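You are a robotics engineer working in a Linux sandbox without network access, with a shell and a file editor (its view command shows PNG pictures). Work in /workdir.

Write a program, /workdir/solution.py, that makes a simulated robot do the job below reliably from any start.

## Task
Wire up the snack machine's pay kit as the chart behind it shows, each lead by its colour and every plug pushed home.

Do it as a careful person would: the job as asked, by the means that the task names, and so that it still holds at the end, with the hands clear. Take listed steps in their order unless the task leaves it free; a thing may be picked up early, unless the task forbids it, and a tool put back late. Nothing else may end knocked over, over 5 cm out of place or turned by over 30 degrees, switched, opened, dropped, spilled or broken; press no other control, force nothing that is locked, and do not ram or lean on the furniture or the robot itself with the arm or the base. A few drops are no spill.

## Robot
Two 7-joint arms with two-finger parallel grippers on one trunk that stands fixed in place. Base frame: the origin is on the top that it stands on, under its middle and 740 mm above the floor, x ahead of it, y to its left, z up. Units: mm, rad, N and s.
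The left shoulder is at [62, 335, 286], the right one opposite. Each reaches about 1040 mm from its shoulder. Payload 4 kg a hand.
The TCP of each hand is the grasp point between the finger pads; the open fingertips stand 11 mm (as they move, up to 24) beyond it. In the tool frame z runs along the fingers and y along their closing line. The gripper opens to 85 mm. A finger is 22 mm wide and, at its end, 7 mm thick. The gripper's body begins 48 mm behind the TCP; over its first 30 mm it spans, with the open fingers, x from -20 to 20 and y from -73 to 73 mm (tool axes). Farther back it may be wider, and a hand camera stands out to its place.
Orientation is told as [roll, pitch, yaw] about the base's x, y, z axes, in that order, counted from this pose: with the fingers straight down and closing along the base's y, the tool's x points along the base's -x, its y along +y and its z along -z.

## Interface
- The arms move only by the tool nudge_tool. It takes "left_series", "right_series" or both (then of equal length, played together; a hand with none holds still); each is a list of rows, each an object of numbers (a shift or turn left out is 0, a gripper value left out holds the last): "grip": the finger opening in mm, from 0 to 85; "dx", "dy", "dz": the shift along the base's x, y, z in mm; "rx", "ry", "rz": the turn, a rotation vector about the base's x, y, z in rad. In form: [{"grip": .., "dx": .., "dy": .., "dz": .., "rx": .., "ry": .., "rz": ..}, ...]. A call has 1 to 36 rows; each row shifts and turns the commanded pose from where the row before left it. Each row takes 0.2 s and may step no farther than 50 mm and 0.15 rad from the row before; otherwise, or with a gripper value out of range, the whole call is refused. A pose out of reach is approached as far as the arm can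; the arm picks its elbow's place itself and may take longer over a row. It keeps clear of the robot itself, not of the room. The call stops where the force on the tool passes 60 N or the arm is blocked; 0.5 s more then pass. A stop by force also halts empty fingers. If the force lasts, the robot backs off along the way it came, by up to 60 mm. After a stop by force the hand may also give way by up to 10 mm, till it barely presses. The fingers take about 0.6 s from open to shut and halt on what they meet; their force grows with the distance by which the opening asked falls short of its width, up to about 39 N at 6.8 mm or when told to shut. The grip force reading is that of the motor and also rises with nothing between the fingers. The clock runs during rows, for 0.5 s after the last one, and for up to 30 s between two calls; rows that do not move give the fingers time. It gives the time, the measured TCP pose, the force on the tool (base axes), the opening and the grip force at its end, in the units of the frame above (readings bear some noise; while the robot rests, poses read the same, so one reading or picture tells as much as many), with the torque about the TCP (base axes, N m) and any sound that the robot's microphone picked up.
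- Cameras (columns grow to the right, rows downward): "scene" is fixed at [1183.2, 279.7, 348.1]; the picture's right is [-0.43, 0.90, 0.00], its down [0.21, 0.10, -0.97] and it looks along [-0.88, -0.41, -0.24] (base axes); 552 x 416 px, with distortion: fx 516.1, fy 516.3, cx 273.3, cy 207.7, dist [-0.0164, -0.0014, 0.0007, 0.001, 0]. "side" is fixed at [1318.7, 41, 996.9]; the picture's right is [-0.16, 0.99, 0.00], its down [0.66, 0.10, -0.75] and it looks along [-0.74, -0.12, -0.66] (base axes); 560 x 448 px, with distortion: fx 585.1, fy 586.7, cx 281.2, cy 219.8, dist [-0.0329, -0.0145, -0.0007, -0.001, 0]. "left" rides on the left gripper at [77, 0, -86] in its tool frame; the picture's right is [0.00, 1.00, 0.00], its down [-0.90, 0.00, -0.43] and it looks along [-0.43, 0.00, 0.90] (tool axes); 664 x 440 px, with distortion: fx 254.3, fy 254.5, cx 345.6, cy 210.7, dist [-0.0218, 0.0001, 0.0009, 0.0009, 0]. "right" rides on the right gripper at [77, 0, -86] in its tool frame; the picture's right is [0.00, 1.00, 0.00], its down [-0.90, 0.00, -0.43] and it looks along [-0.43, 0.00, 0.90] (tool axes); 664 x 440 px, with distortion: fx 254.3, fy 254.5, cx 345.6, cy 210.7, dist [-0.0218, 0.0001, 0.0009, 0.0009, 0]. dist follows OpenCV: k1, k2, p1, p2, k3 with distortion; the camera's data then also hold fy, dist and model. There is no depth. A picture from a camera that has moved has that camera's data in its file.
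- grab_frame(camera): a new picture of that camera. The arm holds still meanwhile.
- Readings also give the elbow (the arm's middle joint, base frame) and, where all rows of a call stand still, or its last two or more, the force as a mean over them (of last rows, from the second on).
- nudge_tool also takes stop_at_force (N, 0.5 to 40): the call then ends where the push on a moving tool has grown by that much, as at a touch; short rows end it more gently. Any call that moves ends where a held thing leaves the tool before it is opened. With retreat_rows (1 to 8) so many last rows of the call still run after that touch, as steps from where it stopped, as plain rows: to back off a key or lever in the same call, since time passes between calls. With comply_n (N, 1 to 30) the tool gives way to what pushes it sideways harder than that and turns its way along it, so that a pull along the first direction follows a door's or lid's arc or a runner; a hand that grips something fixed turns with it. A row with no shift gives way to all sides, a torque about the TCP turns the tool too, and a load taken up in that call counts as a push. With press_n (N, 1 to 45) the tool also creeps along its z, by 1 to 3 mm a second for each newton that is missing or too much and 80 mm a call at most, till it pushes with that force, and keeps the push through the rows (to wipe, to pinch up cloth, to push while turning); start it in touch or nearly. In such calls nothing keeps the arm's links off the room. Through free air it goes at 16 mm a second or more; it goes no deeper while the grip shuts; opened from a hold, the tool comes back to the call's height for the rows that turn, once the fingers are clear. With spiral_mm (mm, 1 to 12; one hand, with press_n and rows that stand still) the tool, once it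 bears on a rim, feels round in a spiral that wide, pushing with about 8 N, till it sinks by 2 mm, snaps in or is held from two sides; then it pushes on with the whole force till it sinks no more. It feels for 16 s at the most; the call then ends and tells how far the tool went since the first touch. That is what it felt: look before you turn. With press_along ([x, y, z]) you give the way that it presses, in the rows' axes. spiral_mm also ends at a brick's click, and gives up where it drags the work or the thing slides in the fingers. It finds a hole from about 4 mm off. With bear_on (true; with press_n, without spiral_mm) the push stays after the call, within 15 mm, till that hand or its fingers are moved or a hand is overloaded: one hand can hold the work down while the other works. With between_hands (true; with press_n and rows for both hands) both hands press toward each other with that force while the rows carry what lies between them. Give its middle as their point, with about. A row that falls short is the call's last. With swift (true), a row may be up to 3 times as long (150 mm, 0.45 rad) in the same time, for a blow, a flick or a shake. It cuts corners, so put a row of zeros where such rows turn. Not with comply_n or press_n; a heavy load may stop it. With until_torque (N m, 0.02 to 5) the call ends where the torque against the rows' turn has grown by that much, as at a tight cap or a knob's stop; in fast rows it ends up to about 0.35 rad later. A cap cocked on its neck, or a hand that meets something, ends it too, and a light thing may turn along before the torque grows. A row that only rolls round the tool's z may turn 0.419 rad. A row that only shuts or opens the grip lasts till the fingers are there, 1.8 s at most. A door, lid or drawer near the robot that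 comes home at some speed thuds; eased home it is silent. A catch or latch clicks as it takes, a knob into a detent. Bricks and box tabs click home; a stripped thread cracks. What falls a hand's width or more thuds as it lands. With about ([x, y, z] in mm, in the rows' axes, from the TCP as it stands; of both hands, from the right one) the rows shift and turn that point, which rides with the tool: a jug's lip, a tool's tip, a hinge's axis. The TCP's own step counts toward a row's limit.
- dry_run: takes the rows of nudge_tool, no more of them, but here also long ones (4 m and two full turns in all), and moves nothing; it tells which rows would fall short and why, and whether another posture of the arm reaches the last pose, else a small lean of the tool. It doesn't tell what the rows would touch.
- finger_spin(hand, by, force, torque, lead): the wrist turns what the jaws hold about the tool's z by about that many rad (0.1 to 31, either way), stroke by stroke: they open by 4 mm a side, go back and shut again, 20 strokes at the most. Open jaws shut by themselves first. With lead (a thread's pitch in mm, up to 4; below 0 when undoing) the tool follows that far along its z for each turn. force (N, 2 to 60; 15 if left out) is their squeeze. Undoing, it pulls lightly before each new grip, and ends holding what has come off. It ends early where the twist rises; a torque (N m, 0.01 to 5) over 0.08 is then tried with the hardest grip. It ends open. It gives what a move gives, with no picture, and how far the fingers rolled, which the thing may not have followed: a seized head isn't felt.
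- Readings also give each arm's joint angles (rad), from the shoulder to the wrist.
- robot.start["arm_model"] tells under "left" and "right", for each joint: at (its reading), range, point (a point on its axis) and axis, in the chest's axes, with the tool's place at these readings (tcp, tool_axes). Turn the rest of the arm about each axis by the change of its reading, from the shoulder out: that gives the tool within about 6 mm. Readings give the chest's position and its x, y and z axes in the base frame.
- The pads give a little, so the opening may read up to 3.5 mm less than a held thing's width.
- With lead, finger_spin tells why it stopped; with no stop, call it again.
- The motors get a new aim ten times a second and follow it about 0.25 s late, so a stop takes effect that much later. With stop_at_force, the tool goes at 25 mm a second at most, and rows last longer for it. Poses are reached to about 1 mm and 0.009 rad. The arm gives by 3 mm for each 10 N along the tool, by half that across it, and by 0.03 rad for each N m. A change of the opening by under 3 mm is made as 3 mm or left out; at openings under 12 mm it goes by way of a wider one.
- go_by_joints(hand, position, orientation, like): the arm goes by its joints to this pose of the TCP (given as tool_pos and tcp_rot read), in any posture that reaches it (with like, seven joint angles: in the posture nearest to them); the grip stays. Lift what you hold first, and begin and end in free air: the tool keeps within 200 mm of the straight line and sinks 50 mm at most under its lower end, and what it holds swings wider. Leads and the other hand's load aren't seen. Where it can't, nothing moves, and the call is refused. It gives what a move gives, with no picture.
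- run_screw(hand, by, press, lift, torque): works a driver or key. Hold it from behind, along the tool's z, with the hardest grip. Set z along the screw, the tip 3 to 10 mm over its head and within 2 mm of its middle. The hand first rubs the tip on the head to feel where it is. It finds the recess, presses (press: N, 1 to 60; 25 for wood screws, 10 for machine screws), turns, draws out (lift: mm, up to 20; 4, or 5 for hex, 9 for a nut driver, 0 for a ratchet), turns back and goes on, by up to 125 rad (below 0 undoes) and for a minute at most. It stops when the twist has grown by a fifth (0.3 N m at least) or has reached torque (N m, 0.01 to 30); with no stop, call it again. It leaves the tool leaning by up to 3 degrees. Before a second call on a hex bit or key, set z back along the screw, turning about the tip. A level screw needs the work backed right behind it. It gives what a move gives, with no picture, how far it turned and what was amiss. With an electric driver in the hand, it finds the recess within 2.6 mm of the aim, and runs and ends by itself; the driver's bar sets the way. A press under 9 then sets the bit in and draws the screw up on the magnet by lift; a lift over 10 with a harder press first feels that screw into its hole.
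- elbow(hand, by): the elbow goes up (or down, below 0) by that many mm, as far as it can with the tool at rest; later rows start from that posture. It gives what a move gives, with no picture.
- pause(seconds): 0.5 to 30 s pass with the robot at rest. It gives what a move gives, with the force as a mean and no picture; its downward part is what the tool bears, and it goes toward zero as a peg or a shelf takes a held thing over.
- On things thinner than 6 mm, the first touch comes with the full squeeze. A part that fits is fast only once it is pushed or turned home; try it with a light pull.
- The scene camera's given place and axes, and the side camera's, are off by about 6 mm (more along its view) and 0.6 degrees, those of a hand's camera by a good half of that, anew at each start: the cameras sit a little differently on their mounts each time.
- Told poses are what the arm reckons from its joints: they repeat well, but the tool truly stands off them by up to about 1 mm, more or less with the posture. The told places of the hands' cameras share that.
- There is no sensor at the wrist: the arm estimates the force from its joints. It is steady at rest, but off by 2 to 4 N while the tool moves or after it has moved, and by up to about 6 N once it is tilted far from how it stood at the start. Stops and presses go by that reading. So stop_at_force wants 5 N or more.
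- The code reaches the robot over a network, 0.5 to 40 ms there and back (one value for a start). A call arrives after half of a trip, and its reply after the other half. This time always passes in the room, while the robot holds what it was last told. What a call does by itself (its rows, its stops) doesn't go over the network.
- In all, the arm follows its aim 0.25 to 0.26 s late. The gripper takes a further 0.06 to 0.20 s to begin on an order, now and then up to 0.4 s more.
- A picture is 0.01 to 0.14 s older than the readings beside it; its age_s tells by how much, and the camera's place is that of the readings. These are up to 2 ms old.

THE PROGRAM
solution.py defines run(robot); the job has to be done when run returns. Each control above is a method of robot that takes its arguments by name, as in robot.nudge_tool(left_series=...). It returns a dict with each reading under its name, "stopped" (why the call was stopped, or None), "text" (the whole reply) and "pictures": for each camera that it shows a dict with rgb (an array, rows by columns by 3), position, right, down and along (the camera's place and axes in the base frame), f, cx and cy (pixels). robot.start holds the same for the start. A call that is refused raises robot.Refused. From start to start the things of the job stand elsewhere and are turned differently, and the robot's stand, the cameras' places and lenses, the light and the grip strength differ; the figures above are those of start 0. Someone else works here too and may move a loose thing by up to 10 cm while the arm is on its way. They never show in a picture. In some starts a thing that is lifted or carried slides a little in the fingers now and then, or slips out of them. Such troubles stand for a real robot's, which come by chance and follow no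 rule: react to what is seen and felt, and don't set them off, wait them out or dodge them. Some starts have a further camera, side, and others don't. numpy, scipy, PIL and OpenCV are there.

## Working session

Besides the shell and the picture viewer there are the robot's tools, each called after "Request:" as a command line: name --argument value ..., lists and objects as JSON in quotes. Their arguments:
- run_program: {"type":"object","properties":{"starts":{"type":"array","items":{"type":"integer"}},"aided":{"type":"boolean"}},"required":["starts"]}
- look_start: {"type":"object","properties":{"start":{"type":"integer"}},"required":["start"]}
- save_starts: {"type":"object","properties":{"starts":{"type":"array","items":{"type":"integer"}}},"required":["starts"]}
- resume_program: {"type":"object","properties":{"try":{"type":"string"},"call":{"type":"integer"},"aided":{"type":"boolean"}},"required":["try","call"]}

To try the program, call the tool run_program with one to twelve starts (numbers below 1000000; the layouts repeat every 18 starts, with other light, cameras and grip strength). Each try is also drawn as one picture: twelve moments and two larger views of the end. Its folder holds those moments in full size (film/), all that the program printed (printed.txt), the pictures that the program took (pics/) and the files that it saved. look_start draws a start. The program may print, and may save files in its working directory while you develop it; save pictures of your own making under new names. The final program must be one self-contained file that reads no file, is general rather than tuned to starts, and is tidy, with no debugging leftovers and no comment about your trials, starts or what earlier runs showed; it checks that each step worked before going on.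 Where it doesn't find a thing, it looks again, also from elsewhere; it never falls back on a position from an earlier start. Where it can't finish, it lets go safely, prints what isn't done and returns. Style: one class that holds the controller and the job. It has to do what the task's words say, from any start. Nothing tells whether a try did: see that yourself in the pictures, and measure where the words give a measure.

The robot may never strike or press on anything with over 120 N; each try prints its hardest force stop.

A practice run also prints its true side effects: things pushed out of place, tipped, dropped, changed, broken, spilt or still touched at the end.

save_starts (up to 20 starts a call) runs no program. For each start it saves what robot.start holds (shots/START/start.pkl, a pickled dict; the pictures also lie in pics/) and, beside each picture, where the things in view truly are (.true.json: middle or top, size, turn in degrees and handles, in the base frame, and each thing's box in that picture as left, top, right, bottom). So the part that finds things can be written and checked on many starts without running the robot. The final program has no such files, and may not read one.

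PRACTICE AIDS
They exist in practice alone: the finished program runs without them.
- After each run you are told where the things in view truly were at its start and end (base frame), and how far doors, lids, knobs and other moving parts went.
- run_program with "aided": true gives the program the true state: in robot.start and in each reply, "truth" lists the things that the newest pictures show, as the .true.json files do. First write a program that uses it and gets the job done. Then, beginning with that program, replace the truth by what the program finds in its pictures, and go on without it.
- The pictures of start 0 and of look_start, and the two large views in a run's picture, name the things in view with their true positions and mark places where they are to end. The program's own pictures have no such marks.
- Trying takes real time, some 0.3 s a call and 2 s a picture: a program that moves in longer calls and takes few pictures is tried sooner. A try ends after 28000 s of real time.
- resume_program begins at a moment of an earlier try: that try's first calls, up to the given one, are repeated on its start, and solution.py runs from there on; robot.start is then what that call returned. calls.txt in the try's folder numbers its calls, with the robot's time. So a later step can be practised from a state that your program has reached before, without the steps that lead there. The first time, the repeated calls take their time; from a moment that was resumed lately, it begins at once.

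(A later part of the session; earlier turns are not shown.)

```bash
cd /workdir && sed -n 1,420p core.py
```

```text
"""Wires the snack machine's pay kit as its chart shows.

Poses are 4x4 matrices in the base frame (mm). The kit's frame has its origin on the table under
the middle of the controller's face, x along the row of boxes and y into their faces. A plug's
frame has its origin in the middle of its body and y along its tip.
"""
from collections import Counter
from itertools import permutations

import cv2
import numpy as np
from scipy.optimize import linear_sum_assignment
from scipy.sparse.csgraph import dijkstra
from scipy.spatial.distance import cdist
from scipy.spatial.transform import Rotation

HANDS = ("right", "left")
OTHER = {"right": "left", "left": "right"}
COLOURS = ("red", "yellow", "green", "blue")
LEAD_PURITY = {"red": 0.27, "yellow": 0.27, "green": 0.14, "blue": 0.22}  # a thin lead blurs into the table's grey

# Keypad, power unit, controller, coin checker, card reader: x from, x to, depth, height, shade.
BOXES = np.array([[-345, -275, 45, 140, .62], [-229, -151, 66, 85, .15], [-108, 108, 60, 95, .36],
                  [157, 223, 75, 150, .72], [272, 347, 36, 130, .14]])
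CHART_Y, CHART_BACK, CHART_HALF_WIDTH, CHART_TOP = 141, 151, 212, 432
# The chart's rows: height of the coloured bar, x of the two sockets it joins, size of their holes, length of the lead.
CHART_ROWS = ((310, (-190, -75), (6.5, 6.5), 410), (260, (-310, 75), (13, 9), 660),
              (211, (-25, 190), (13, 9), 410), (161, (25, 310), (13, 5), 640))
SOCKET_NAMES = "power unit", "POWER", "keypad", "KEYS", "COINS", "coin checker", "CARD", "card reader"
SOCKET_Z = 39.6

PLUG_HALF = np.array([8.43, 13.78, 7.34])
PLUG_ROUNDING = 1.86
PLUG_Z, CABLE_Z = 7.2, 3
PLUG_HOME_Y = -14.1
PLUG_TIP = 12
BOOT = ((-13.78, 4.7), (-27.8, 2.3))  # y and radius at both ends of the cable's boot

WIDE, NARROW = 85.0, 30.0  # finger openings for looking and for taking a plug
PAD_END, PAD_HALF_WIDTH = 23.7, 11.0
OPEN_RUBBER = 9.7, 11.0  # half width and end, in tool axes, of the dark face of an open finger
# Joint angles that hold an arm high and out to its own side.
PARKS = {"left": np.array([-0.55, 0.25, 0, 1.0, 0, 1.6, 0.8]), "right": np.array([-0.85, 0.5, 0, 0.65, 0, 1.6, -0.5])}
# The third joint swings the elbow; its angle is sought in these ever finer steps.
SWINGS = np.linspace(-1.2, 1.2, 9), np.linspace(-0.2, 0.2, 5), np.linspace(-0.06, 0.06, 5)
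# Balls that cover an arm: place along it (shoulder 0, elbow 1, wrist 2, flange 3), offset along the
# elbow's axis, radius. The first ones make up the upper arm.
UPPER_ARM_BALLS = 19
ARM_BALLS = np.array([
    (0, -15, 47), (0, 15, 47), (.12, 0, 50), (.25, 0, 48), (.37, 0, 47), (.5, 0, 47),
    *np.linspace((.56, 4, 44), (.692, 37.4, 44), 6), *np.linspace((.74, 28, 42), (1, 20, 44), 7),
    *np.linspace((1, -26, 43), (1.4, -26, 43), 5), (1.52, -12, 42), (1.65, 0, 40), (1.77, 0, 44), (1.88, 0, 50),
    (2, 0, 56), (2.2, 0, 50), *np.linspace((2.4, 0, 39), (3, 0, 39), 4)])
# Balls that cover a hand, mirrored in y: x, y, z in tool axes, radius, share of the opening in y.
HAND_BALLS = np.array([
    [-8, 3.5, 20.7, 3, .5], [8, 3.5, 20.7, 3, .5], [-6, 5, 10, 5, .5], [6, 5, 10, 5, .5],
    [-4, 7, -2, 7, .5], [4, 7, -2, 7, .5], [0, 10, -20, 14, .5], [0, 10, -44, 20, .5],
    [0, 22, -60, 20, 0], [0, 48, -60, 20, .1], [-12, 15, -74, 8, 0], [-24, 7, -96.5, 12.5, 0], [-16, 22, -96, 13, 0],
    [4, 18, -95, 28, 0], [0, 0, -115, 38, 0], [0, 0, -138, 39, 0],
    [-48, 6, -88, 5, 0], [-48, 18, -88, 5, 0], [-41, 18, -88, 5, 0], [-46, 16, -99, 7, 0], [-46, 16, -110, 7, 0],
    [80, 12, -95, 22, 0], [58, 24, -158, 26, 0]])
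MAST_RADIUS, BASE_RADIUS = 30, 47
ROOMS = 6.5, 5, 3.5, 2  # gaps to keep round an arm's links: the widest with which all sockets are reached
HAND_LEEWAY = 4  # the hand's place is surer than that of the links, so it may pass this much nearer
# Grips: lean of the tool and its turn about the vertical (degrees), how far the pads end behind the
# plug's middle and how high over the table.
PLUGGING_GRIPS = np.array([(1.5, 0, 8, 6.1), (3, 0, 8, 6), (7, 0, 4, 5.4), (10, 0, 8, 5), (11.5, 0, 8, 4.7),
                           (13, 0, 8, 4.5), (13, 0, 4, 4.5), (16, 0, 4, 3.8), (20, 0, 4, 3)])
MOVING_TILTS = range(-50, 60, 10)
MOVING_GRIPS = np.array([(tilt, turn, back, 3) for tilt in MOVING_TILTS for turn in (0, 180) for back in (-2, 4, 9)]
                        + [(tilt, turn, 0, 3) for tilt in MOVING_TILTS for turn in (-20, 20, 160, 200)])
CABLE_GRIPS = np.array([(tilt, turn, 0, 0.8) for tilt in range(-45, 50, 15) for turn in (-30, 0, 30, 150, 180, 210)])
ON_PLUG, ON_CORNERS, ON_CABLE = (16, 18.3), (16, 27), (1, 12)  # ranges of the finger opening
LIFT = (0, 0, 60)
SPOTS = range(-330, 331, 30), (-48, -65, -90, -120, -160, -200, -240)  # x and y at which a plug may be laid down
# Places tried for the hole (x, z), and the pushes at each: force, and how near to home it must bring the plug.
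PROBES = ((0, 0), (0, 1.8), (0, -1.8), (1.8, 0), (-1.8, 0), (0, 3.6), (0, -3.6))
PUSHES = ((10, 7.7), (16, 6.5), (22, 5.5), (28, 0))
DROOP = 0.002  # how far the hand pitches under a push, in rad per N
MOST_MOVES, MOST_SETBACKS = 50, 9  # moves in all, setbacks in a row


def frame(x=0.0, y=0.0, z=0.0, yaw=0.0, pitch=0.0):
    """Pose, or array of poses, that is turned about z and then about its own x."""
    x, y, z, yaw, pitch = np.broadcast_arrays(x, y, z, yaw, pitch)
    c, s, cp, sp, zero = np.cos(yaw), np.sin(yaw), np.cos(pitch), np.sin(pitch), np.zeros(x.shape)
    cells = [c, -s * cp, s * sp, x, s, c * cp, -c * sp, y, zero, sp, cp, z, zero, zero, zero, zero + 1]
    return np.stack(cells, -1).reshape(x.shape + (4, 4))


def place(pose, points):
    return np.asarray(points) @ pose[..., :3, :3].swapaxes(-1, -2) + pose[..., None, :3, 3]


def relative(origin, pose):
    return np.linalg.inv(origin) @ pose


def yaw_of(pose):
    return np.arctan2(pose[..., 1, 0], pose[..., 0, 0])


def apart(a, b):
    """Level distance between poses."""
    return np.linalg.norm((a - b)[..., :2, 3], axis=-1)


def lattice(*axes):
    return np.stack(np.meshgrid(*axes, indexing="ij"), -1).reshape(-1, len(axes)).astype(float)


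def lying(rows):
    """Poses of plugs on the table, from their x, y, yaw and, if there is a fourth figure, pitch."""
    pitch = rows[..., 3:].sum(-1)
    return frame(rows[..., 0], rows[..., 1], PLUG_Z + PLUG_HALF[1] * np.abs(pitch), rows[..., 2], pitch)


def tool_down(tilt):
    """Tool pointing down, with its camera on the -y side, and leant that way by tilt degrees."""
    axes = np.array([[0, -1, 0, 0], [-1, 0, 0, 0], [0, 0, -1, 0], [0, 0, 0, 1.0]])
    return frame(pitch=np.radians(tilt)) @ axes


def grasp_pose(tilt, turn, back, height):
    """The tool's pose in the frame of a plug that lies on the table."""
    rise = height - PLUG_Z + PAD_HALF_WIDTH * np.abs(np.sin(np.radians(tilt)))
    return frame(0, -back, rise, np.radians(turn)) @ tool_down(tilt) @ frame(z=-PAD_END)


def standoff(tilt):
    """How far from home a plug is held so that the camera sees the socket past it."""
    return 22 + 0.6 * tilt


def lead_curve(start, end, length):
    """Level points along a lead that lies in a U between plugs at these two poses."""
    angles = np.linspace(0, np.pi, 120)[:, None]
    ray = np.c_[np.cos(angles), np.sin(angles)]
    across, out = np.hsplit(ray / np.linalg.norm(ray, 4, axis=1, keepdims=True), 2)
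    share = (1 - across) / 2
    chord = (1 - share) * start[:2, 3] + share * end[:2, 3]
    curves = chord - np.arange(20, 400, 10)[:, None, None] * out * ((1 - share) * start[:2, 1] + share * end[:2, 1])
    return curves[np.abs(np.linalg.norm(np.diff(curves, axis=1), axis=2).sum(1) - length).argmin()]


def crossed(ends, others):
    """Whether two leads must cross, by the places of their ends along the row of boxes."""
    return np.prod(np.subtract.outer(ends, others)) < 0


def hindrance(before, after, other):
    """From 0 to 1: how much the plug of another lead is hindered by a lead that is carried from one lie to another."""
    if other["colour"] == after["colour"]:
        return 0
    cover = np.interp(cdist(after["lead"], other["body"]).min(), [18, 36], [1, 0])
    if (before["ends"][0] < other["ends"][0]) == (after["ends"][0] < other["ends"][0]):
        return cover
    # Of two leads that cross, the lower one winds round the upper when it is carried back over it.
    if crossed(after["ends"], other["ends"]):
        winds = not crossed(after["ends"], other["homeward"])
    else:
        winds = before["layer"] < other["layer"]
    return max(cover, 0.7 * winds)


def order_costs(harms):
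    """For each plug, the least sum of harms[..., earlier, later] over the orders in which it goes first."""
    count = harms.shape[-1]
    ranks = np.argsort(list(permutations(range(count))), axis=1)
    costs = np.tensordot(harms, ranks[:, :, None] < ranks[:, None], ((-2, -1), (1, 2)))
    return costs.reshape(harms.shape[:-1] + (-1,)).min(-1)


def foreign(leads, colour):
    return np.concatenate([points for name, points in leads.items() if name != colour] + [np.zeros((1, 3))])


def lead_within(plug, leads, back, front, half_width, half_width_aloft):
    """Whether another lead runs through a stretch along the plug, of one width on the table and another over it."""
    x, y, z = place(np.linalg.inv(plug["pose"]), foreign(leads, plug["colour"])).T
    return ((y > back) & (y < front) & (np.abs(x) < np.where(z > 3, half_width_aloft, half_width))).sum() > 4


def covered(plug, leads):
    """Whether another lead runs over the plug, or arches so near to it that the fingers would catch it."""
    return lead_within(plug, leads, -24, 16, 6, 19)


def straying(swings, others):
    """How much the hand strays from a straight way while the elbow goes from one swing to another."""
    return 20 * np.fmax(0, np.abs(swings - others) - 1)


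def rows_of(offset, turn, count):
    return [dict(zip(("dx", "dy", "dz", "rx", "ry", "rz"), (np.r_[offset, turn] / count).tolist()))] * count


def turn_between(pose, goal):
    return Rotation.from_matrix(goal[..., :3, :3] @ pose[..., :3, :3].swapaxes(-1, -2)).as_rotvec()


def project(picture, points):
    axes = np.array([picture["right"], picture["down"], picture["along"]])
    seen = (points - picture["position"]) @ axes.T
    depth = np.maximum(seen[..., 2], 1e-3)
    x, y = seen[..., 0] / depth, seen[..., 1] / depth
    k1, k2, p1, p2, k3 = picture.get("dist", np.zeros(5))
    r2 = x * x + y * y
    gain = 1 + r2 * (k1 + r2 * (k2 + r2 * k3))
    column = picture["cx"] + picture["f"] * (x * gain + 2 * p1 * x * y + p2 * (r2 + 2 * x * x))
    row = picture["cy"] + picture.get("fy", picture["f"]) * (y * gain + 2 * p2 * x * y + p1 * (r2 + 2 * y * y))
    return np.where((r2 < 3)[..., None], np.stack([column, row], -1), -99).astype(np.float32)


def behind_hand(picture, points):
    """Whether the hand that took the picture hides any of the points."""
    centres, radii = picture["hand"]
    rays, offsets = points - picture["position"], centres - picture["position"]
    misses = np.linalg.norm(np.cross(rays[:, None], offsets), axis=-1) / np.linalg.norm(rays, axis=1, keepdims=True)
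    return ((misses < radii - 2) & (offsets @ picture["along"] > radii)).any()


def sample(image, pixels):
    """Values of a float image at rows of pixels; NaN outside it."""
    return cv2.remap(image, pixels.astype(np.float32), None, cv2.INTER_LINEAR, borderValue=(np.nan,) * 4)


def balanced(rgb):
    """The picture scaled so that the table, which makes up most of its bright part, is a set grey."""
    pixels = rgb[::4, ::4].reshape(-1, 3)
    brightness = pixels.min(1)
    table = np.median(pixels[brightness >= np.percentile(brightness, 70)], 0)
    return (rgb * (190 / np.maximum(table, 1))).astype(np.float32)


def tint(rgb, colour):
    red, green, blue = np.moveaxis(rgb, -1, 0)
    return {"red": red - np.maximum(green, blue), "yellow": np.minimum(red, green) - blue,
            "green": green - np.maximum(red, blue), "blue": blue - np.maximum(red, green)}[colour]


def coloured(rgb, colour, purity=0.27):
    return tint(rgb, colour) > purity * rgb.max(-1) + 6


def climb(score, start, span, rounds=4, steps=5):
    """Coarse-to-fine grid search for the parameters with the highest score."""
    best, grid = np.asarray(start, float), lattice(*[np.linspace(-1, 1, steps)] * len(start)) * span
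    for _ in range(rounds):
        values = score(best + grid)
        best, grid = best + grid[values.argmax()], grid * 0.45
    return best, values.max()


def trend(xs, ys, span):
    """Offset and slope of a line through most of the points, by pairs that lie over `span` apart."""
    slopes = [(ys[i] - ys[j]) / (xs[i] - xs[j]) for i, j in np.argwhere(xs[:, None] - xs > span)]
    slope = np.median(slopes) if len(xs) > 3 and slopes else 0.0
    return np.median(ys - slope * xs), slope


def likeness(values, expected):
    """Correlation of each row of samples with a pattern, lowered by the share that is not in view."""
    values, expected = np.atleast_3d(values), expected.reshape(1, len(expected), -1)
    known = ~np.isnan(values)
    count = known.sum(1, keepdims=True) + 1e-6
    a, b = (np.where(known, v - np.where(known, v, 0).sum(1, keepdims=True) / count, 0) for v in (values, expected))
    correlation = (a * b).sum((1, 2)) / np.sqrt((a * a).sum((1, 2)) * (b * b).sum((1, 2)) + 1e-9)
    return correlation * np.sqrt(known.mean((1, 2)))


def edge_contrast(image, pixels, normals, width=1.0):
    """How much higher the image is just inside each outline point than just outside."""
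    offsets = 0.6 * width * normals, 1.6 * width * normals
    steps = [sample(image, pixels - offset) - sample(image, pixels + offset) for offset in offsets]
    return np.nan_to_num(np.mean(steps, 0))


def plug_outline(picture, pose):
    """Points of a plug (in its frame) that draw its silhouette, and their outward normals in the picture."""
    a, b = lattice(*[np.linspace(0, np.pi / 2, 3)] * 2).T
    corner = PLUG_HALF - PLUG_ROUNDING + PLUG_ROUNDING * np.c_[np.cos(a) * np.cos(b), np.sin(a) * np.cos(b), np.sin(b)]
    body = (lattice(*[(-1, 1)] * 3)[:, None] * corner).reshape(-1, 3)
    ring = np.linspace(0, 2 * np.pi, 12, endpoint=False)
    boot = np.concatenate([np.c_[radius * np.cos(ring), 0 * ring + y, radius * np.sin(ring)] for y, radius in BOOT])
    hulls = []
    for part in (body, boot):
        pixels = project(picture, place(pose, part))
        order = cv2.convexHull(pixels, returnPoints=False).ravel()
        hulls.append((part[order], pixels[order]))
    spacing = max(cv2.arcLength(hulls[0][1], True), 1) / 60
    points, normals = [], []
    for (corners, pixels), (_, other) in zip(hulls, hulls[::-1]):
        sides, steps = np.roll(pixels, -1, 0) - pixels, np.roll(corners, -1, 0) - corners
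        ends = np.r_[0, np.cumsum(np.linalg.norm(sides, axis=1))]
        for along in np.arange(spacing / 2, ends[-1], spacing):
            i = np.searchsorted(ends, along) - 1
            length = ends[i + 1] - ends[i]
            share = (along - ends[i]) / length
            point, pixel = corners[i] + share * steps[i], pixels[i] + share * sides[i]
            if point[1] > BOOT[1][0] + 1 and cv2.pointPolygonTest(other, pixel.tolist(), True) < -1:
                points.append(point)
                normals.append([sides[i, 1] / length, -sides[i, 0] / length])
    return np.reshape(points, (-1, 3)), np.reshape(normals, (-1, 2))


def fit_plug(picture, image, poses, start, span, rounds=4):
    """Fits a plug's silhouette to a tint image. `poses` turns rows of parameters into plug poses.

    Gives the parameters and the share of the outline that lies on an edge of the colour.
    """
    for width, shrink in ((1.5, 1), (1.0, 0.3))[:1 + (rounds > 2)]:
        points, normals = plug_outline(picture, poses(np.atleast_2d(start))[0])
        if len(points) < 20:
            return start, 0.0

        def contrast(rows):
            return edge_contrast(image, project(picture, place(poses(rows), points)), normals, width)
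        start, _ = climb(lambda rows: contrast(rows).mean(1), start, shrink * np.asarray(span), rounds)
    inside = sample(image, project(picture, place(poses(start[None]), PLUG_HALF * lattice(*[(-.5, .5)] * 3))))
    level = max(np.nan_to_num(inside).mean(), 15)
    return start, np.clip(contrast(start[None]) / (0.5 * level), -1, 1).mean()


def sighting(picture, image, start, span):
    """A plug on the table near the given x, y and yaw. A bent lead may hold its tail up."""
    flat, quality = fit_plug(picture, image, lying, start, span)
    if quality < 0.8:
        tipped, better = fit_plug(picture, image, lying, [*flat, -0.2], [4, 4, 0.08, 0.15])
        if better > max(quality + 0.1, 0.75) and tipped[3] < -0.1:
            return {"pose": lying(tipped[:3]), "quality": better, "tipped": True}
    return {"pose": lying(flat), "quality": quality, "tipped": False}


def kit_pattern():
    """Points on the boxes, the table before them and the chart, with their shade and colourfulness."""
    table, xs, bars = 0.75, np.linspace(-62, 62, 7), np.array([row[0] for row in CHART_ROWS])
    parts = [(lattice(xs, [CHART_Y], bars), 0.4, 0.6), (lattice(xs, [CHART_Y], bars - 17), table, 0),
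             (lattice(np.linspace(-200, 200, 9), [CHART_Y], [135, 420]), table, 0)]
    for x0, x1, depth, height, shade in BOXES:
        xs = np.linspace(x0 + 7, x1 - 7, max(4, int((x1 - x0) / 25)))
        parts += [(lattice(xs, [0], np.linspace(7, height - 7, 4)), shade, 0),
                  (lattice(xs, [8, depth - 8], [height]), shade, 0), (lattice(xs, [-14, -40], [0]), table, 0)]
    looks = [np.tile([np.log(shade + 0.03), colour], (len(points), 1)) for points, shade, colour in parts]
    return np.concatenate([part[0] for part in parts]), np.concatenate(looks)


def sight_kit(picture):
    """The picture together with the kit's pose that suits it best, and the quality of that fit."""
    (points, expected), rgb = kit_pattern(), picture["rgb"] / 255
    look = np.dstack([np.log(rgb.mean(2) + 0.03), np.ptp(rgb, axis=2) / (rgb.max(2) + 0.15)])

    def scorer(blur):
        image = cv2.GaussianBlur(look, (0, 0), blur * picture["f"] / 500)

        def score(rows):
            poses = frame(rows[:, 0], rows[:, 1], 0, rows[:, 2])
            faces = ((picture["position"] - poses[:, :3, 3]) * poses[:, :3, 1]).sum(1) < 0
            return faces * likeness(sample(image, project(picture, place(poses, points))), expected)
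        return score
    rows = lattice(np.arange(100, 701, 25), np.arange(-400, 401, 25), np.radians(np.arange(0, 360, 7.5)))
    scores = np.concatenate(list(map(scorer(5), np.array_split(rows, 12))))
    fits = [climb(scorer(2), row, [20, 20, 0.08]) for row in rows[np.argsort(-scores)[:20]]]
    (x, y, yaw), quality = max(fits, key=lambda fit: fit[1])
    return dict(picture, kit=frame(x, y, 0, yaw), quality=quality)


def agree(kit, other):
    """Whether two rough poses of the kit can stand for the same one."""
    return apart(kit, other) < 80 and abs(yaw_of(relative(kit, other))) < 0.09


def fit_socket(picture, kit, socket, span):
    """How far a socket lies from its place in the kit, along x and y, and how well it matches."""
    width, height = socket["hole"]
    points = lattice(np.arange(-9, 9.1, 0.5), [0], np.arange(-7, 7.1, 0.5))
    x, _, z = np.abs(points.T)
    outside = np.hypot(x, z) - width / 2 if width == height else np.maximum(x - width / 2, z - height / 2)
    points, outside = points[outside < 2.3], outside[outside < 2.3]
    rim, hole = 0.5, 0.1
    expected = (rim - hole) * np.tanh(2 * outside) + (socket["shade"] - rim) * np.tanh(2 * (outside - 1))
    image = picture["rgb"].min(2)

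    def score(rows):
        poses = kit @ frame(socket["x"] + rows[:, 0], rows[:, 1], SOCKET_Z)
        return likeness(sample(image, project(picture, place(poses, points))), expected)
    rough, _ = climb(score, [0, 0], [span, span], rounds=1, steps=min(3 * span + 1, 55))
    return climb(score, rough, [0.8, 0.8], rounds=3)


class Wiring:
    """Drives both arms and does the job. A step that does not work raises RuntimeError."""

    def __init__(self, robot):
        self.robot = robot
        self.reading = robot.start
        self.random = np.random.default_rng(0)
        self.arms = {hand: self.arm_model(hand) for hand in HANDS}
        self.camera_shift = {hand: np.zeros(3) for hand in HANDS}
        # Until the kit is found, all the room that it could take up counts as solid.
        self.kit = frame()
        self.blocks = np.array([[[220, -900, 0], [1000, 900, CHART_TOP]]], float)
        self.least_room = ROOMS[0]
        self.sockets, self.seated = [], set()
        self.plugged = {}  # for each socket, the plan by which its plug was put in
        self.proud = set()  # sockets whose plug was seen to stand out
        self.unrest = 0  # how far, in mm, views stray from their usual places
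        self.loose, self.leads = [], {}
        self.carried = Counter()  # for each socket, when its plug was last laid on the table
        self.held = None  # pose of the held plug in the tool's frame
        self.heard, self.failures, self.mends = Counter(), Counter(), Counter()
        self.remedies = {}  # for each socket, the planner to ask first after a setback
        self.askew = set()  # sockets whose plug would not go in as it was held

    # ------------------------------------------------------------------ kinematics

    def arm_model(self, hand):
        told, chest = self.robot.start["arm_model"][hand], np.array(self.robot.start["chest position"])
        points, axes = np.array(told["point"]) + chest, np.array(told["axis"])
        axes /= np.linalg.norm(axes, axis=1, keepdims=True)
```

```bash
cd /workdir && sed -n 420,790p core.py
```

```text
        axes /= np.linalg.norm(axes, axis=1, keepdims=True)
        twists = np.zeros((7, 4, 4))
        twists[:, :3, :3], twists[:, :3, 3] = np.cross(np.eye(3), axes[:, None]), np.cross(points, axes)
        tool = frame(*(np.array(told["tcp"]) + chest))
        tool[:3, :3] = np.transpose(told["tool_axes"])
        return {"at": np.array(told["at"]), "range": np.array(told["range"]), "points": points,
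                "axes": axes, "twists": twists, "tool": tool}

    def forward(self, hand, joints):
        """Tool pose, and a point on each joint's axis and its direction, for rows of joint angles."""
        arm = self.arms[hand]
        angles = (joints - arm["at"])[..., None, None]
        links = np.eye(4) + np.sin(angles) * arm["twists"] + (1 - np.cos(angles)) * (arm["twists"] @ arm["twists"])
        for i in range(1, 7):
            links[..., i, :, :] = links[..., i - 1, :, :] @ links[..., i, :, :]
        points = place(links, arm["points"][:, None])[..., 0, :]
        return links[..., 6, :, :] @ arm["tool"], points, (links[..., :3, :3] @ arm["axes"][..., None])[..., 0]

    def inverse(self, hand, poses, joints, keep_swing=False, rounds=14):
        """Joint angles near the given ones that reach the poses, and whether they do so within their ranges."""
        for _ in range(rounds):
            tool, points, axes = self.forward(hand, joints)
            error = np.c_[(poses - tool)[:, :3, 3] / 300, turn_between(tool, poses)]
            rates = np.concatenate([np.cross(axes, tool[:, None, :3, 3] - points) / 300, axes], -1)
            rates[:, 2] *= not keep_swing
            step = (rates @ np.linalg.solve(rates.swapaxes(1, 2) @ rates + 1e-3 * np.eye(6), error[..., None]))[..., 0]
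            joints = joints + step * np.minimum(1, 0.5 / (np.abs(step).max(1, keepdims=True) + 1e-9))
        joints = (joints + np.pi) % (2 * np.pi) - np.pi
        low, high = self.arms[hand]["range"].T
        return joints, (np.abs(error).max(1) < 2e-3) & ((joints > low + 0.08) & (joints < high - 0.08)).all(1)

    def postures(self, hand, poses, swings):
        """Elbow-up joint angles that reach the poses with the given swings, and whether they do."""
        arm = self.arms[hand]
        out = place(poses, [[0, 0, -310]])[:, 0] - arm["points"][1]
        joints = np.tile([0, 0.6, 0, 1.4, 0, 1.1, 0], (len(poses), 1))
        joints[:, 2] = swings
        joints[:, 0] = np.arctan2(out[:, 1], out[:, 0]) * arm["axes"][0, 2] + 0.5 * joints[:, 2]
        tool, _, axes = self.forward(hand, joints)
        joints[:, 6] = ((yaw_of(poses) - yaw_of(tool) + np.pi) % (2 * np.pi) - np.pi) * np.sign(axes[:, 6, 2])
        return self.inverse(hand, poses, joints, keep_swing=True)

    # ------------------------------------------------------------------ clearance

    def arm_balls(self, hand, points, axes):
        along, offset, radii = ARM_BALLS.T
        weights = np.maximum(0, 1 - np.abs(along[:, None] - np.arange(4)))
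        side = axes[..., 3:4, :] * (1 if hand == "left" else -1)
        return weights @ points[..., [1, 3, 5, 6], :] + offset[:, None] * side, radii

    def hand_balls(self, tool, opening):
        local = HAND_BALLS[:, :3] + np.outer(HAND_BALLS[:, 4], [0, opening, 0])
        return place(tool, np.r_[local, local * [1, -1, 1]]), np.tile(HAND_BALLS[:, 3], 2)

    def kit_distance(self, points):
        local = place(np.linalg.inv(self.kit), points)[..., None, :]
        outside = np.maximum(self.blocks[:, 0] - local, local - self.blocks[:, 1])
        return (np.linalg.norm(np.maximum(outside, 0), axis=-1) + np.minimum(outside.max(-1), 0)).min(-1)

    def room_gap(self, centres, radii):
        """Distance of sets of balls from the kit and the robot's mast."""
        mast = np.hypot(centres[..., 0], centres[..., 1]) - MAST_RADIUS
        return (np.minimum(self.kit_distance(centres), mast) - radii).min(-1)

    @staticmethod
    def table_gap(centres, radii):
        return (centres[..., 2] - radii).min(-1)

    @staticmethod
    def ball_gap(centres, radii, others, other_radii):
        squares = ((centres ** 2).sum(-1)[..., None] + (others ** 2).sum(-1)[..., None, :]
                   - 2 * centres @ others.swapaxes(-1, -2))
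        return (np.sqrt(np.abs(squares)) - radii[:, None] - other_radii).min((-1, -2))

    def clearance(self, hand, joints, idle, opening, held=None):
        """Gaps that the arm's links and its hand keep, with the other arm at the joint angles `idle`."""
        other = OTHER[hand]
        idle_tool, *idle_joints = self.forward(other, idle)
        bases = [(np.linspace(arm["points"][0] * [1, 1, 0], arm["points"][0] + [0, 0, 90], 8), np.full(8, BASE_RADIUS))
                 for arm in (self.arms[other], self.arms[hand])]
        parts = [self.arm_balls(other, *idle_joints), self.hand_balls(idle_tool, WIDE)] + bases
        body, body_radii = (np.concatenate(part) for part in zip(*parts))
        tool, points, axes = self.forward(hand, joints)
        (links, link_radii), (parts, radii) = self.arm_balls(hand, points, axes), self.hand_balls(tool, opening)
        upper = UPPER_ARM_BALLS
        arm_gap = np.min([self.room_gap(links, link_radii), self.table_gap(links, link_radii),
                          self.ball_gap(links[:, upper:], link_radii[upper:], body, body_radii),
                          self.ball_gap(links[:, :upper], link_radii[:upper], body[:-8], body_radii[:-8]),
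                          self.ball_gap(parts, radii, body, body_radii) + HAND_LEEWAY,
                          self.ball_gap(parts, radii, links[:, :upper], link_radii[:upper])], 0)
        hand_gap = np.minimum(self.room_gap(parts, radii), self.table_gap(parts, radii) - SOCKET_Z)
        if held is not None:
            hand_gap = np.minimum(hand_gap, self.room_gap(place(tool @ held, [[0, -6, 0], [0, 6, 0], [0, 18, 0]]), 9))
        return arm_gap, hand_gap

    def reach(self, hand, stages, opening=NARROW, like=np.nan):
        """How much room the arm has on each of several ways of its tool, and its best posture at their ends.

        `stages` holds the ways' first poses, their second poses and so on. Where there is too little room it is -inf.
        Swings near to those in `like` are preferred.
        """
        balls = self.hand_balls(np.array(stages), opening)
        hand_gap = self.room_gap(*balls).min(0)
        wrist = np.linalg.norm(place(stages[0], [[0, 0, -310]])[:, 0] - self.arms[hand]["points"][1], axis=1)
        merit = np.where((wrist < 740) & (hand_gap > 1.5) & (self.table_gap(*balls).min(0) > 0.5), 0, -np.inf)
        swing, best, like = np.zeros(len(merit)), np.zeros((len(merit), 7)), np.resize(like, len(merit))
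        for steps in SWINGS:
            ways = np.flatnonzero(merit > -30)
            if not len(ways):
                break
            rows, swings = np.repeat(ways, len(steps)), (swing[ways, None] + steps).ravel()
            joints, reached = self.postures(hand, stages[0][rows], swings)
            room = 40
            for stage in stages:
                joints, still = self.inverse(hand, stage[rows], joints, rounds=4)
                gap, _ = self.clearance(hand, joints, PARKS[OTHER[hand]], opening)
                reached &= still
                # A straight elbow or wrist counts as a lack of room, too.
                room = np.minimum(room, np.min([gap, 50 * joints[:, 3] - 6, 50 * np.abs(joints[:, 5]) - 5], 0))
            room = np.where(reached, room, -np.inf)
            worth = room - 2 * np.abs(swings) - straying(swings, like[rows]) - 40 * (room <= self.least_room)
            chosen = worth.reshape(len(ways), -1).argmax(1) + len(steps) * np.arange(len(ways))
            merit[ways], swing[ways], best[ways] = room[chosen], swings[chosen], joints[chosen]
        worth = np.minimum(merit, 4 * hand_gap) - 3 * np.abs(swing)
        return np.where(merit > self.least_room, worth, -np.inf), best

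    def route(self, hand, start, goal, idle, opening, held):
        """Joint angles to pass, in straight lines, on a free way to the goal; none if no way is found."""
        def gaps(joints):
            return np.array(self.clearance(hand, joints, idle, opening, held))

        def free(a, b, margin):
            line = np.linspace(a, b, 3 + int(np.abs(b - a)[:6].max() / 0.03 + np.abs(b - a)[6] / 0.1))
            from_ends = np.abs(line[:, None] - [start, goal])[..., :6].max(-1)
            return (gaps(line) >= np.minimum((end_gaps[:, None] - 1 + margin * from_ends).min(-1), margin)).all()

        end_gaps = gaps(np.array([start, goal]))
        if free(start, goal, 15):
            return [goal]
        for count, margin in ((40, 15), (120, 10), (250, 5)):
            shares = np.clip(self.random.uniform(-0.3, 1.3, (count, 1)), 0, 1)
            seeds = start + shares * (goal - start)
            shifts = self.random.normal(size=(count, 3)) * self.random.uniform(0.2, 1, (count, 1))
            shifts *= [60, 60, 110] if held is not None else [130, 130, 250]
            poses = frame(*shifts[:, :2].T, np.abs(shifts[:, 2])) @ self.forward(hand, seeds)[0]
            seeds[:, 2] += self.random.normal(0, 0.15, count)
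            stops, reached = self.inverse(hand, poses, seeds)
            nodes = np.r_[[start, goal], stops[reached & (gaps(stops).min(0) > margin)]]
            places = self.forward(hand, nodes)[0][:, :3, 3]
            marks = np.c_[nodes * [2, 2, 1, 1.5, 1, 1, 0.3], places / (300 if held is None else 40)]
            cost = cdist(marks, marks) + 0.1
            for _ in range(300):
                distance, following = dijkstra(cost, indices=1, return_predecessors=True)
                if np.isinf(distance[0]):
                    break
                path = [0]
                while path[-1] != 1:
                    path.append(following[path[-1]])
                blocked = [(a, b) for a, b in zip(path, path[1:]) if not free(nodes[a], nodes[b], margin)]
                if not blocked:
                    return list(nodes[path[1:]])
                for a, b in blocked:
                    cost[a, b] = cost[b, a] = np.inf
        return []

    # ------------------------------------------------------------------ motion

    def joints(self, hand):
        return np.array(self.reading[hand + "_joint angles"])

    def opening(self, hand):
        return self.reading[hand + "_gripper_width"]

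    def force(self, hand):
        return np.array(self.reading[hand + "_contact_force"])

    def tool(self, hand):
        pose = frame(*self.reading[hand + "_tool_pos"])
        pose[:3, :3] = Rotation.from_euler("xyz", self.reading[hand + "_tcp_rot"]).as_matrix() * [-1, 1, -1]
        return pose

    def command(self, control, **arguments):
        try:
            self.reading = control(**arguments)
        except self.robot.Refused as refusal:
            raise RuntimeError(f"a move was refused: {refusal}") from None
        self.heard.update({sound: str(self.reading.get("heard")).count(sound) for sound in ("snap", "pop")})

    def expect_free(self, hand):
        if self.reading["stopped"] or "leant on" in self.reading["text"]:
            raise RuntimeError(f"the {hand} arm met something: {self.reading['stopped'] or 'with a link'}")

    def nudge(self, hand, rows, **options):
        self.command(self.robot.nudge_tool, **{hand + "_series": rows}, **options)

    def grip(self, hand, opening):
        if abs(self.opening(hand) - opening) > 3:
            self.nudge(hand, [{"grip": opening}, {}])

    def shift(self, hand, offset, turn=(0, 0, 0), **options):
        count = 1 + int(max(np.linalg.norm(offset) / 25, np.linalg.norm(turn) / 0.1))
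        self.nudge(hand, rows_of(offset, turn, count) + [{}], **options)

    def move(self, hand, goal, within=None, **options):
        """Moves the tool in a straight line; with `within`, corrects till it is that near to the goal."""
        for _ in range(3):
            tool = self.tool(hand)
            self.shift(hand, (goal - tool)[:3, 3], turn_between(tool, goal), **options)
            self.expect_free(hand)
            if within is None or np.linalg.norm((goal - self.tool(hand))[:3, 3]) < within:
                break

    def swing(self, hand, joints):
        """One step in joint space; where the robot declines it, the tool is led along the same way."""
        pose = self.forward(hand, joints)[0]
        angles = Rotation.from_matrix(pose[:3, :3] * [-1, 1, -1]).as_euler("xyz")
        try:
            self.command(self.robot.go_by_joints, hand=hand, position=pose[:3, 3].tolist(),
                         orientation=angles.tolist(), like=joints.tolist())
        except RuntimeError:
            for stop in self.forward(hand, np.linspace(self.joints(hand), joints, 5)[1:])[0]:
                self.move(hand, stop, stop_at_force=20)
        self.expect_free(hand)

    def travel(self, hand, goal):
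        """Takes the arm to the given joint angles, clear of the kit and of the robot."""
        start, idle = self.joints(hand), self.joints(OTHER[hand])
        if np.abs(goal - start).max() < 0.1:
            return
        stops = self.route(hand, start, goal, idle, self.opening(hand), self.held)
        if not stops:
            raise RuntimeError(f"there is no free way for the {hand} arm")
        for stop in stops:
            count = 1 + int((np.abs(stop - start) / [.7, .7, .9, .7, 1.2, 1.2, 2]).max())
            for joints in np.linspace(start, stop, count + 1)[1:]:
                self.swing(hand, joints)
            # The elbow falls behind on a long way, which matters where it has little room.
            tight = self.clearance(hand, stop[None], idle, self.opening(hand))[0] < 50
            if tight and np.abs(self.joints(hand) - stop).max() > 0.008:
                self.swing(hand, stop)
            start = stop

    def make_room(self, hand, goal):
        """Swings the elbow if the links would come too near to the kit when the tool goes straight to the goal."""
        joints, _ = self.inverse(hand, goal[None], self.joints(hand)[None])
        if self.room_gap(*self.arm_balls(hand, *self.forward(hand, joints)[1:])) < self.least_room - 1:
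            merit, postures = self.reach(hand, [goal[None], self.tool(hand)[None]], like=self.joints(hand)[2])
            if np.isinf(merit[0]):
                raise RuntimeError(f"the {hand} arm has too little room")
            self.swing(hand, postures[0])

    def take_turn(self, hand):
        """Gets the other arm out of the way."""
        self.travel(OTHER[hand], PARKS[OTHER[hand]])

    def park(self, inward=0):
        for hand in HANDS:
            self.travel(hand, PARKS[hand] + np.eye(7)[0] * inward)

    # ------------------------------------------------------------------ seeing

    def look(self, camera):
        picture = dict(self.robot.grab_frame(camera=camera)["pictures"][camera])
        picture["rgb"] = balanced(picture["rgb"])
        picture["position"] = np.array(picture["position"])
        if camera in HANDS:
            picture["position"] += self.tool(camera)[:3, :3] @ self.camera_shift[camera]
            picture["hand"] = self.hand_balls(self.tool(camera), self.opening(camera))
        return picture

    def look_at(self, hand, point, yaw, distance, tilt=5):
        """A picture of a point, taken as nearly from the given side and distance as the arm can."""
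        changes = lattice([0, -.3, .3, -.6, .6], [0, -10, 10, -20], [1, 1.15, .85, 1.4])
        lens = frame(-77 + 0.43 * distance * changes[:, 2], 0, 86 - 0.9 * distance * changes[:, 2])
        poses = frame(*point, yaw + changes[:, 0]) @ tool_down(tilt + changes[:, 1]) @ lens
        merit, joints = self.reach(hand, [poses], WIDE)
        merit[self.room_gap(*self.hand_balls(poses, WIDE)) < 25] = -np.inf
        merit -= np.abs(changes - [0, 0, 1]) @ [25, 0.5, 50]
        if np.isinf(merit.max()):
            return None
        self.take_turn(hand)
        self.travel(hand, joints[merit.argmax()])
        self.grip(hand, WIDE)
        return self.look(hand)

    def look_at_kit(self, hand, x, y, z=0, turn=0, distance=310, tilt=5):
        x, y = np.array([x, y]) + self.unrest * self.random.uniform(-1, 1, 2)
        return self.look_at(hand, place(self.kit, [[x, y, z]])[0], yaw_of(self.kit) + turn, distance, tilt)

    def set_kit(self, pose, doubt=0):
        self.kit = pose
        blocks = [[[x0, 0, 0], [x1, depth, height]] for x0, x1, depth, height, _ in BOXES]
        blocks.append([[-CHART_HALF_WIDTH, CHART_Y, 0], [CHART_HALF_WIDTH, CHART_BACK, CHART_TOP]])
        self.blocks = np.array(blocks) + doubt * np.array([[-1, -1, 0], [1, 1, 0]])

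    def home(self, socket):
        """Pose of a plug that is home in the socket."""
        return self.kit @ frame(self.sockets[socket]["x"], PLUG_HOME_Y, SOCKET_Z)

    def overviews(self):
        """Sightings of the kit by the fixed cameras. The arms may hide it, so they stand in more than one place."""
        cameras = [camera for camera in self.robot.start["pictures"] if camera not in HANDS]
        views = [sight_kit(self.look(camera)) for camera in cameras]
        for inward in (0, 0.4, -0.3):
            self.park(inward)
            views += [sight_kit(self.look(camera)) for camera in cameras]
            if max(view["quality"] for view in views) > 0.69:
                break
        self.park()
        return views

    def find_kit(self):
        """Finds the kit roughly with the fixed cameras, then with a hand's; gives the sightings that showed it."""
        views = self.overviews()
        self.set_kit(max(views, key=lambda view: view["quality"])["kit"], doubt=70)
        for x, y, turn, distance in ((0, 0, 0, 420), (-150, 0, -0.4, 500), (0, -150, 0.4, 500), (0, -250, 0, 550)):
            picture = self.look_at_kit("right", x, y, 60, turn, distance, tilt=20)
            if picture is not None:
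                behind_fingers = picture["rgb"][int(picture["cy"]) + 25:]
                behind_fingers[behind_fingers.max(2) < 75] = np.nan
                close = sight_kit(picture)
                if close["quality"] > (0.45 if agree(close["kit"], self.kit) else 0.65):
                    self.set_kit(close["kit"], doubt=15)
                    return [view for view in views + [close] if agree(view["kit"], self.kit)]
        raise RuntimeError("the kit was not found")

    def read_chart(self, views):
        """Gives each socket the colour of the bar in its row of the chart."""
        votes = np.zeros((len(CHART_ROWS), len(COLOURS)))
        for view in views:
            for row, (height, *_) in enumerate(CHART_ROWS):
                points = place(view["kit"], lattice(np.linspace(-50, 50, 11), [CHART_Y], height + np.arange(-20, 21)))
                rgb = np.nan_to_num(sample(view["rgb"], project(view, points).reshape(11, -1, 2)))
                votes[row] += [np.median(tint(rgb, colour).max(1).clip(0)) for colour in COLOURS]
        rows, columns = linear_sum_assignment(votes, maximize=True)
        if votes[rows, columns].min() < 15:
            raise RuntimeError("the chart could not be read")
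        self.sockets = [{"x": x, "hole": hole, "length": length, "colour": COLOURS[column], "used": [],
                         "shade": BOXES[BOXES[:, 0] < x][-1, 4]}
                        for (_, xs, hole, length), column in zip(CHART_ROWS, columns) for x in xs]

    def find_sockets(self):
        """Sets the kit's pose exactly by its sockets, each seen from close by and from straight before it."""
        nominal, seen = [], []
        for hand, x, tilt in (("right", 0, 25), ("right", -160, 25), ("left", 310, 10), ("left", 190, 10),
                              ("right", 130, 25), ("right", -260, 25)):
            picture = self.look_at_kit(hand, x, 0, SOCKET_Z, distance=210, tilt=tilt)
            for socket in self.sockets if picture is not None else []:
                offset, quality = fit_socket(picture, self.kit, socket, 24)
                if quality > 0.7 and abs(socket["x"] - x) < 90:
                    nominal.append(socket["x"])
                    seen.append(offset)
            if len(set(nominal)) >= 4 and np.ptp(nominal) > 350:
                along, across = np.transpose(seen)
                offset, slope = trend(np.array(nominal), across, 200)
                return self.set_kit(self.kit @ frame(np.median(along), offset, 0, slope))
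        raise RuntimeError("the sockets were not found")

    def fit_camera(self, hand, picture):
        """Where the camera sits off its told place, by the edges of the open pads, and the share of them seen."""
        y, (half, end) = self.opening(hand) / 2, OPEN_RUBBER
        edges = np.array([[[-half, y, -22], [-half, y, end - 4]], [[3 - half, y, end], [half - 3, y, end]],
                          [[half, y + 0.7, end], [half, y + 1.5, end]]])
        edges, tool = np.r_[edges, edges * [1, -1, 1]], self.tool(hand)
        ends = project(picture, place(tool, edges))
        normals = (ends[:, 1] - ends[:, 0])[:, ::-1] * [1, -1]
        outward = ends[:, 0] - project(picture, place(tool, np.repeat([[0, y, 0], [0, -y, 0]], 3, 0)))
        normals *= (np.sign((normals * outward).sum(1)) / np.linalg.norm(normals, axis=1))[:, None]
        points = np.linspace(edges[:, 0], edges[:, 1], 12, axis=1).reshape(-1, 3)
        darkness = -picture["rgb"].max(2)
```

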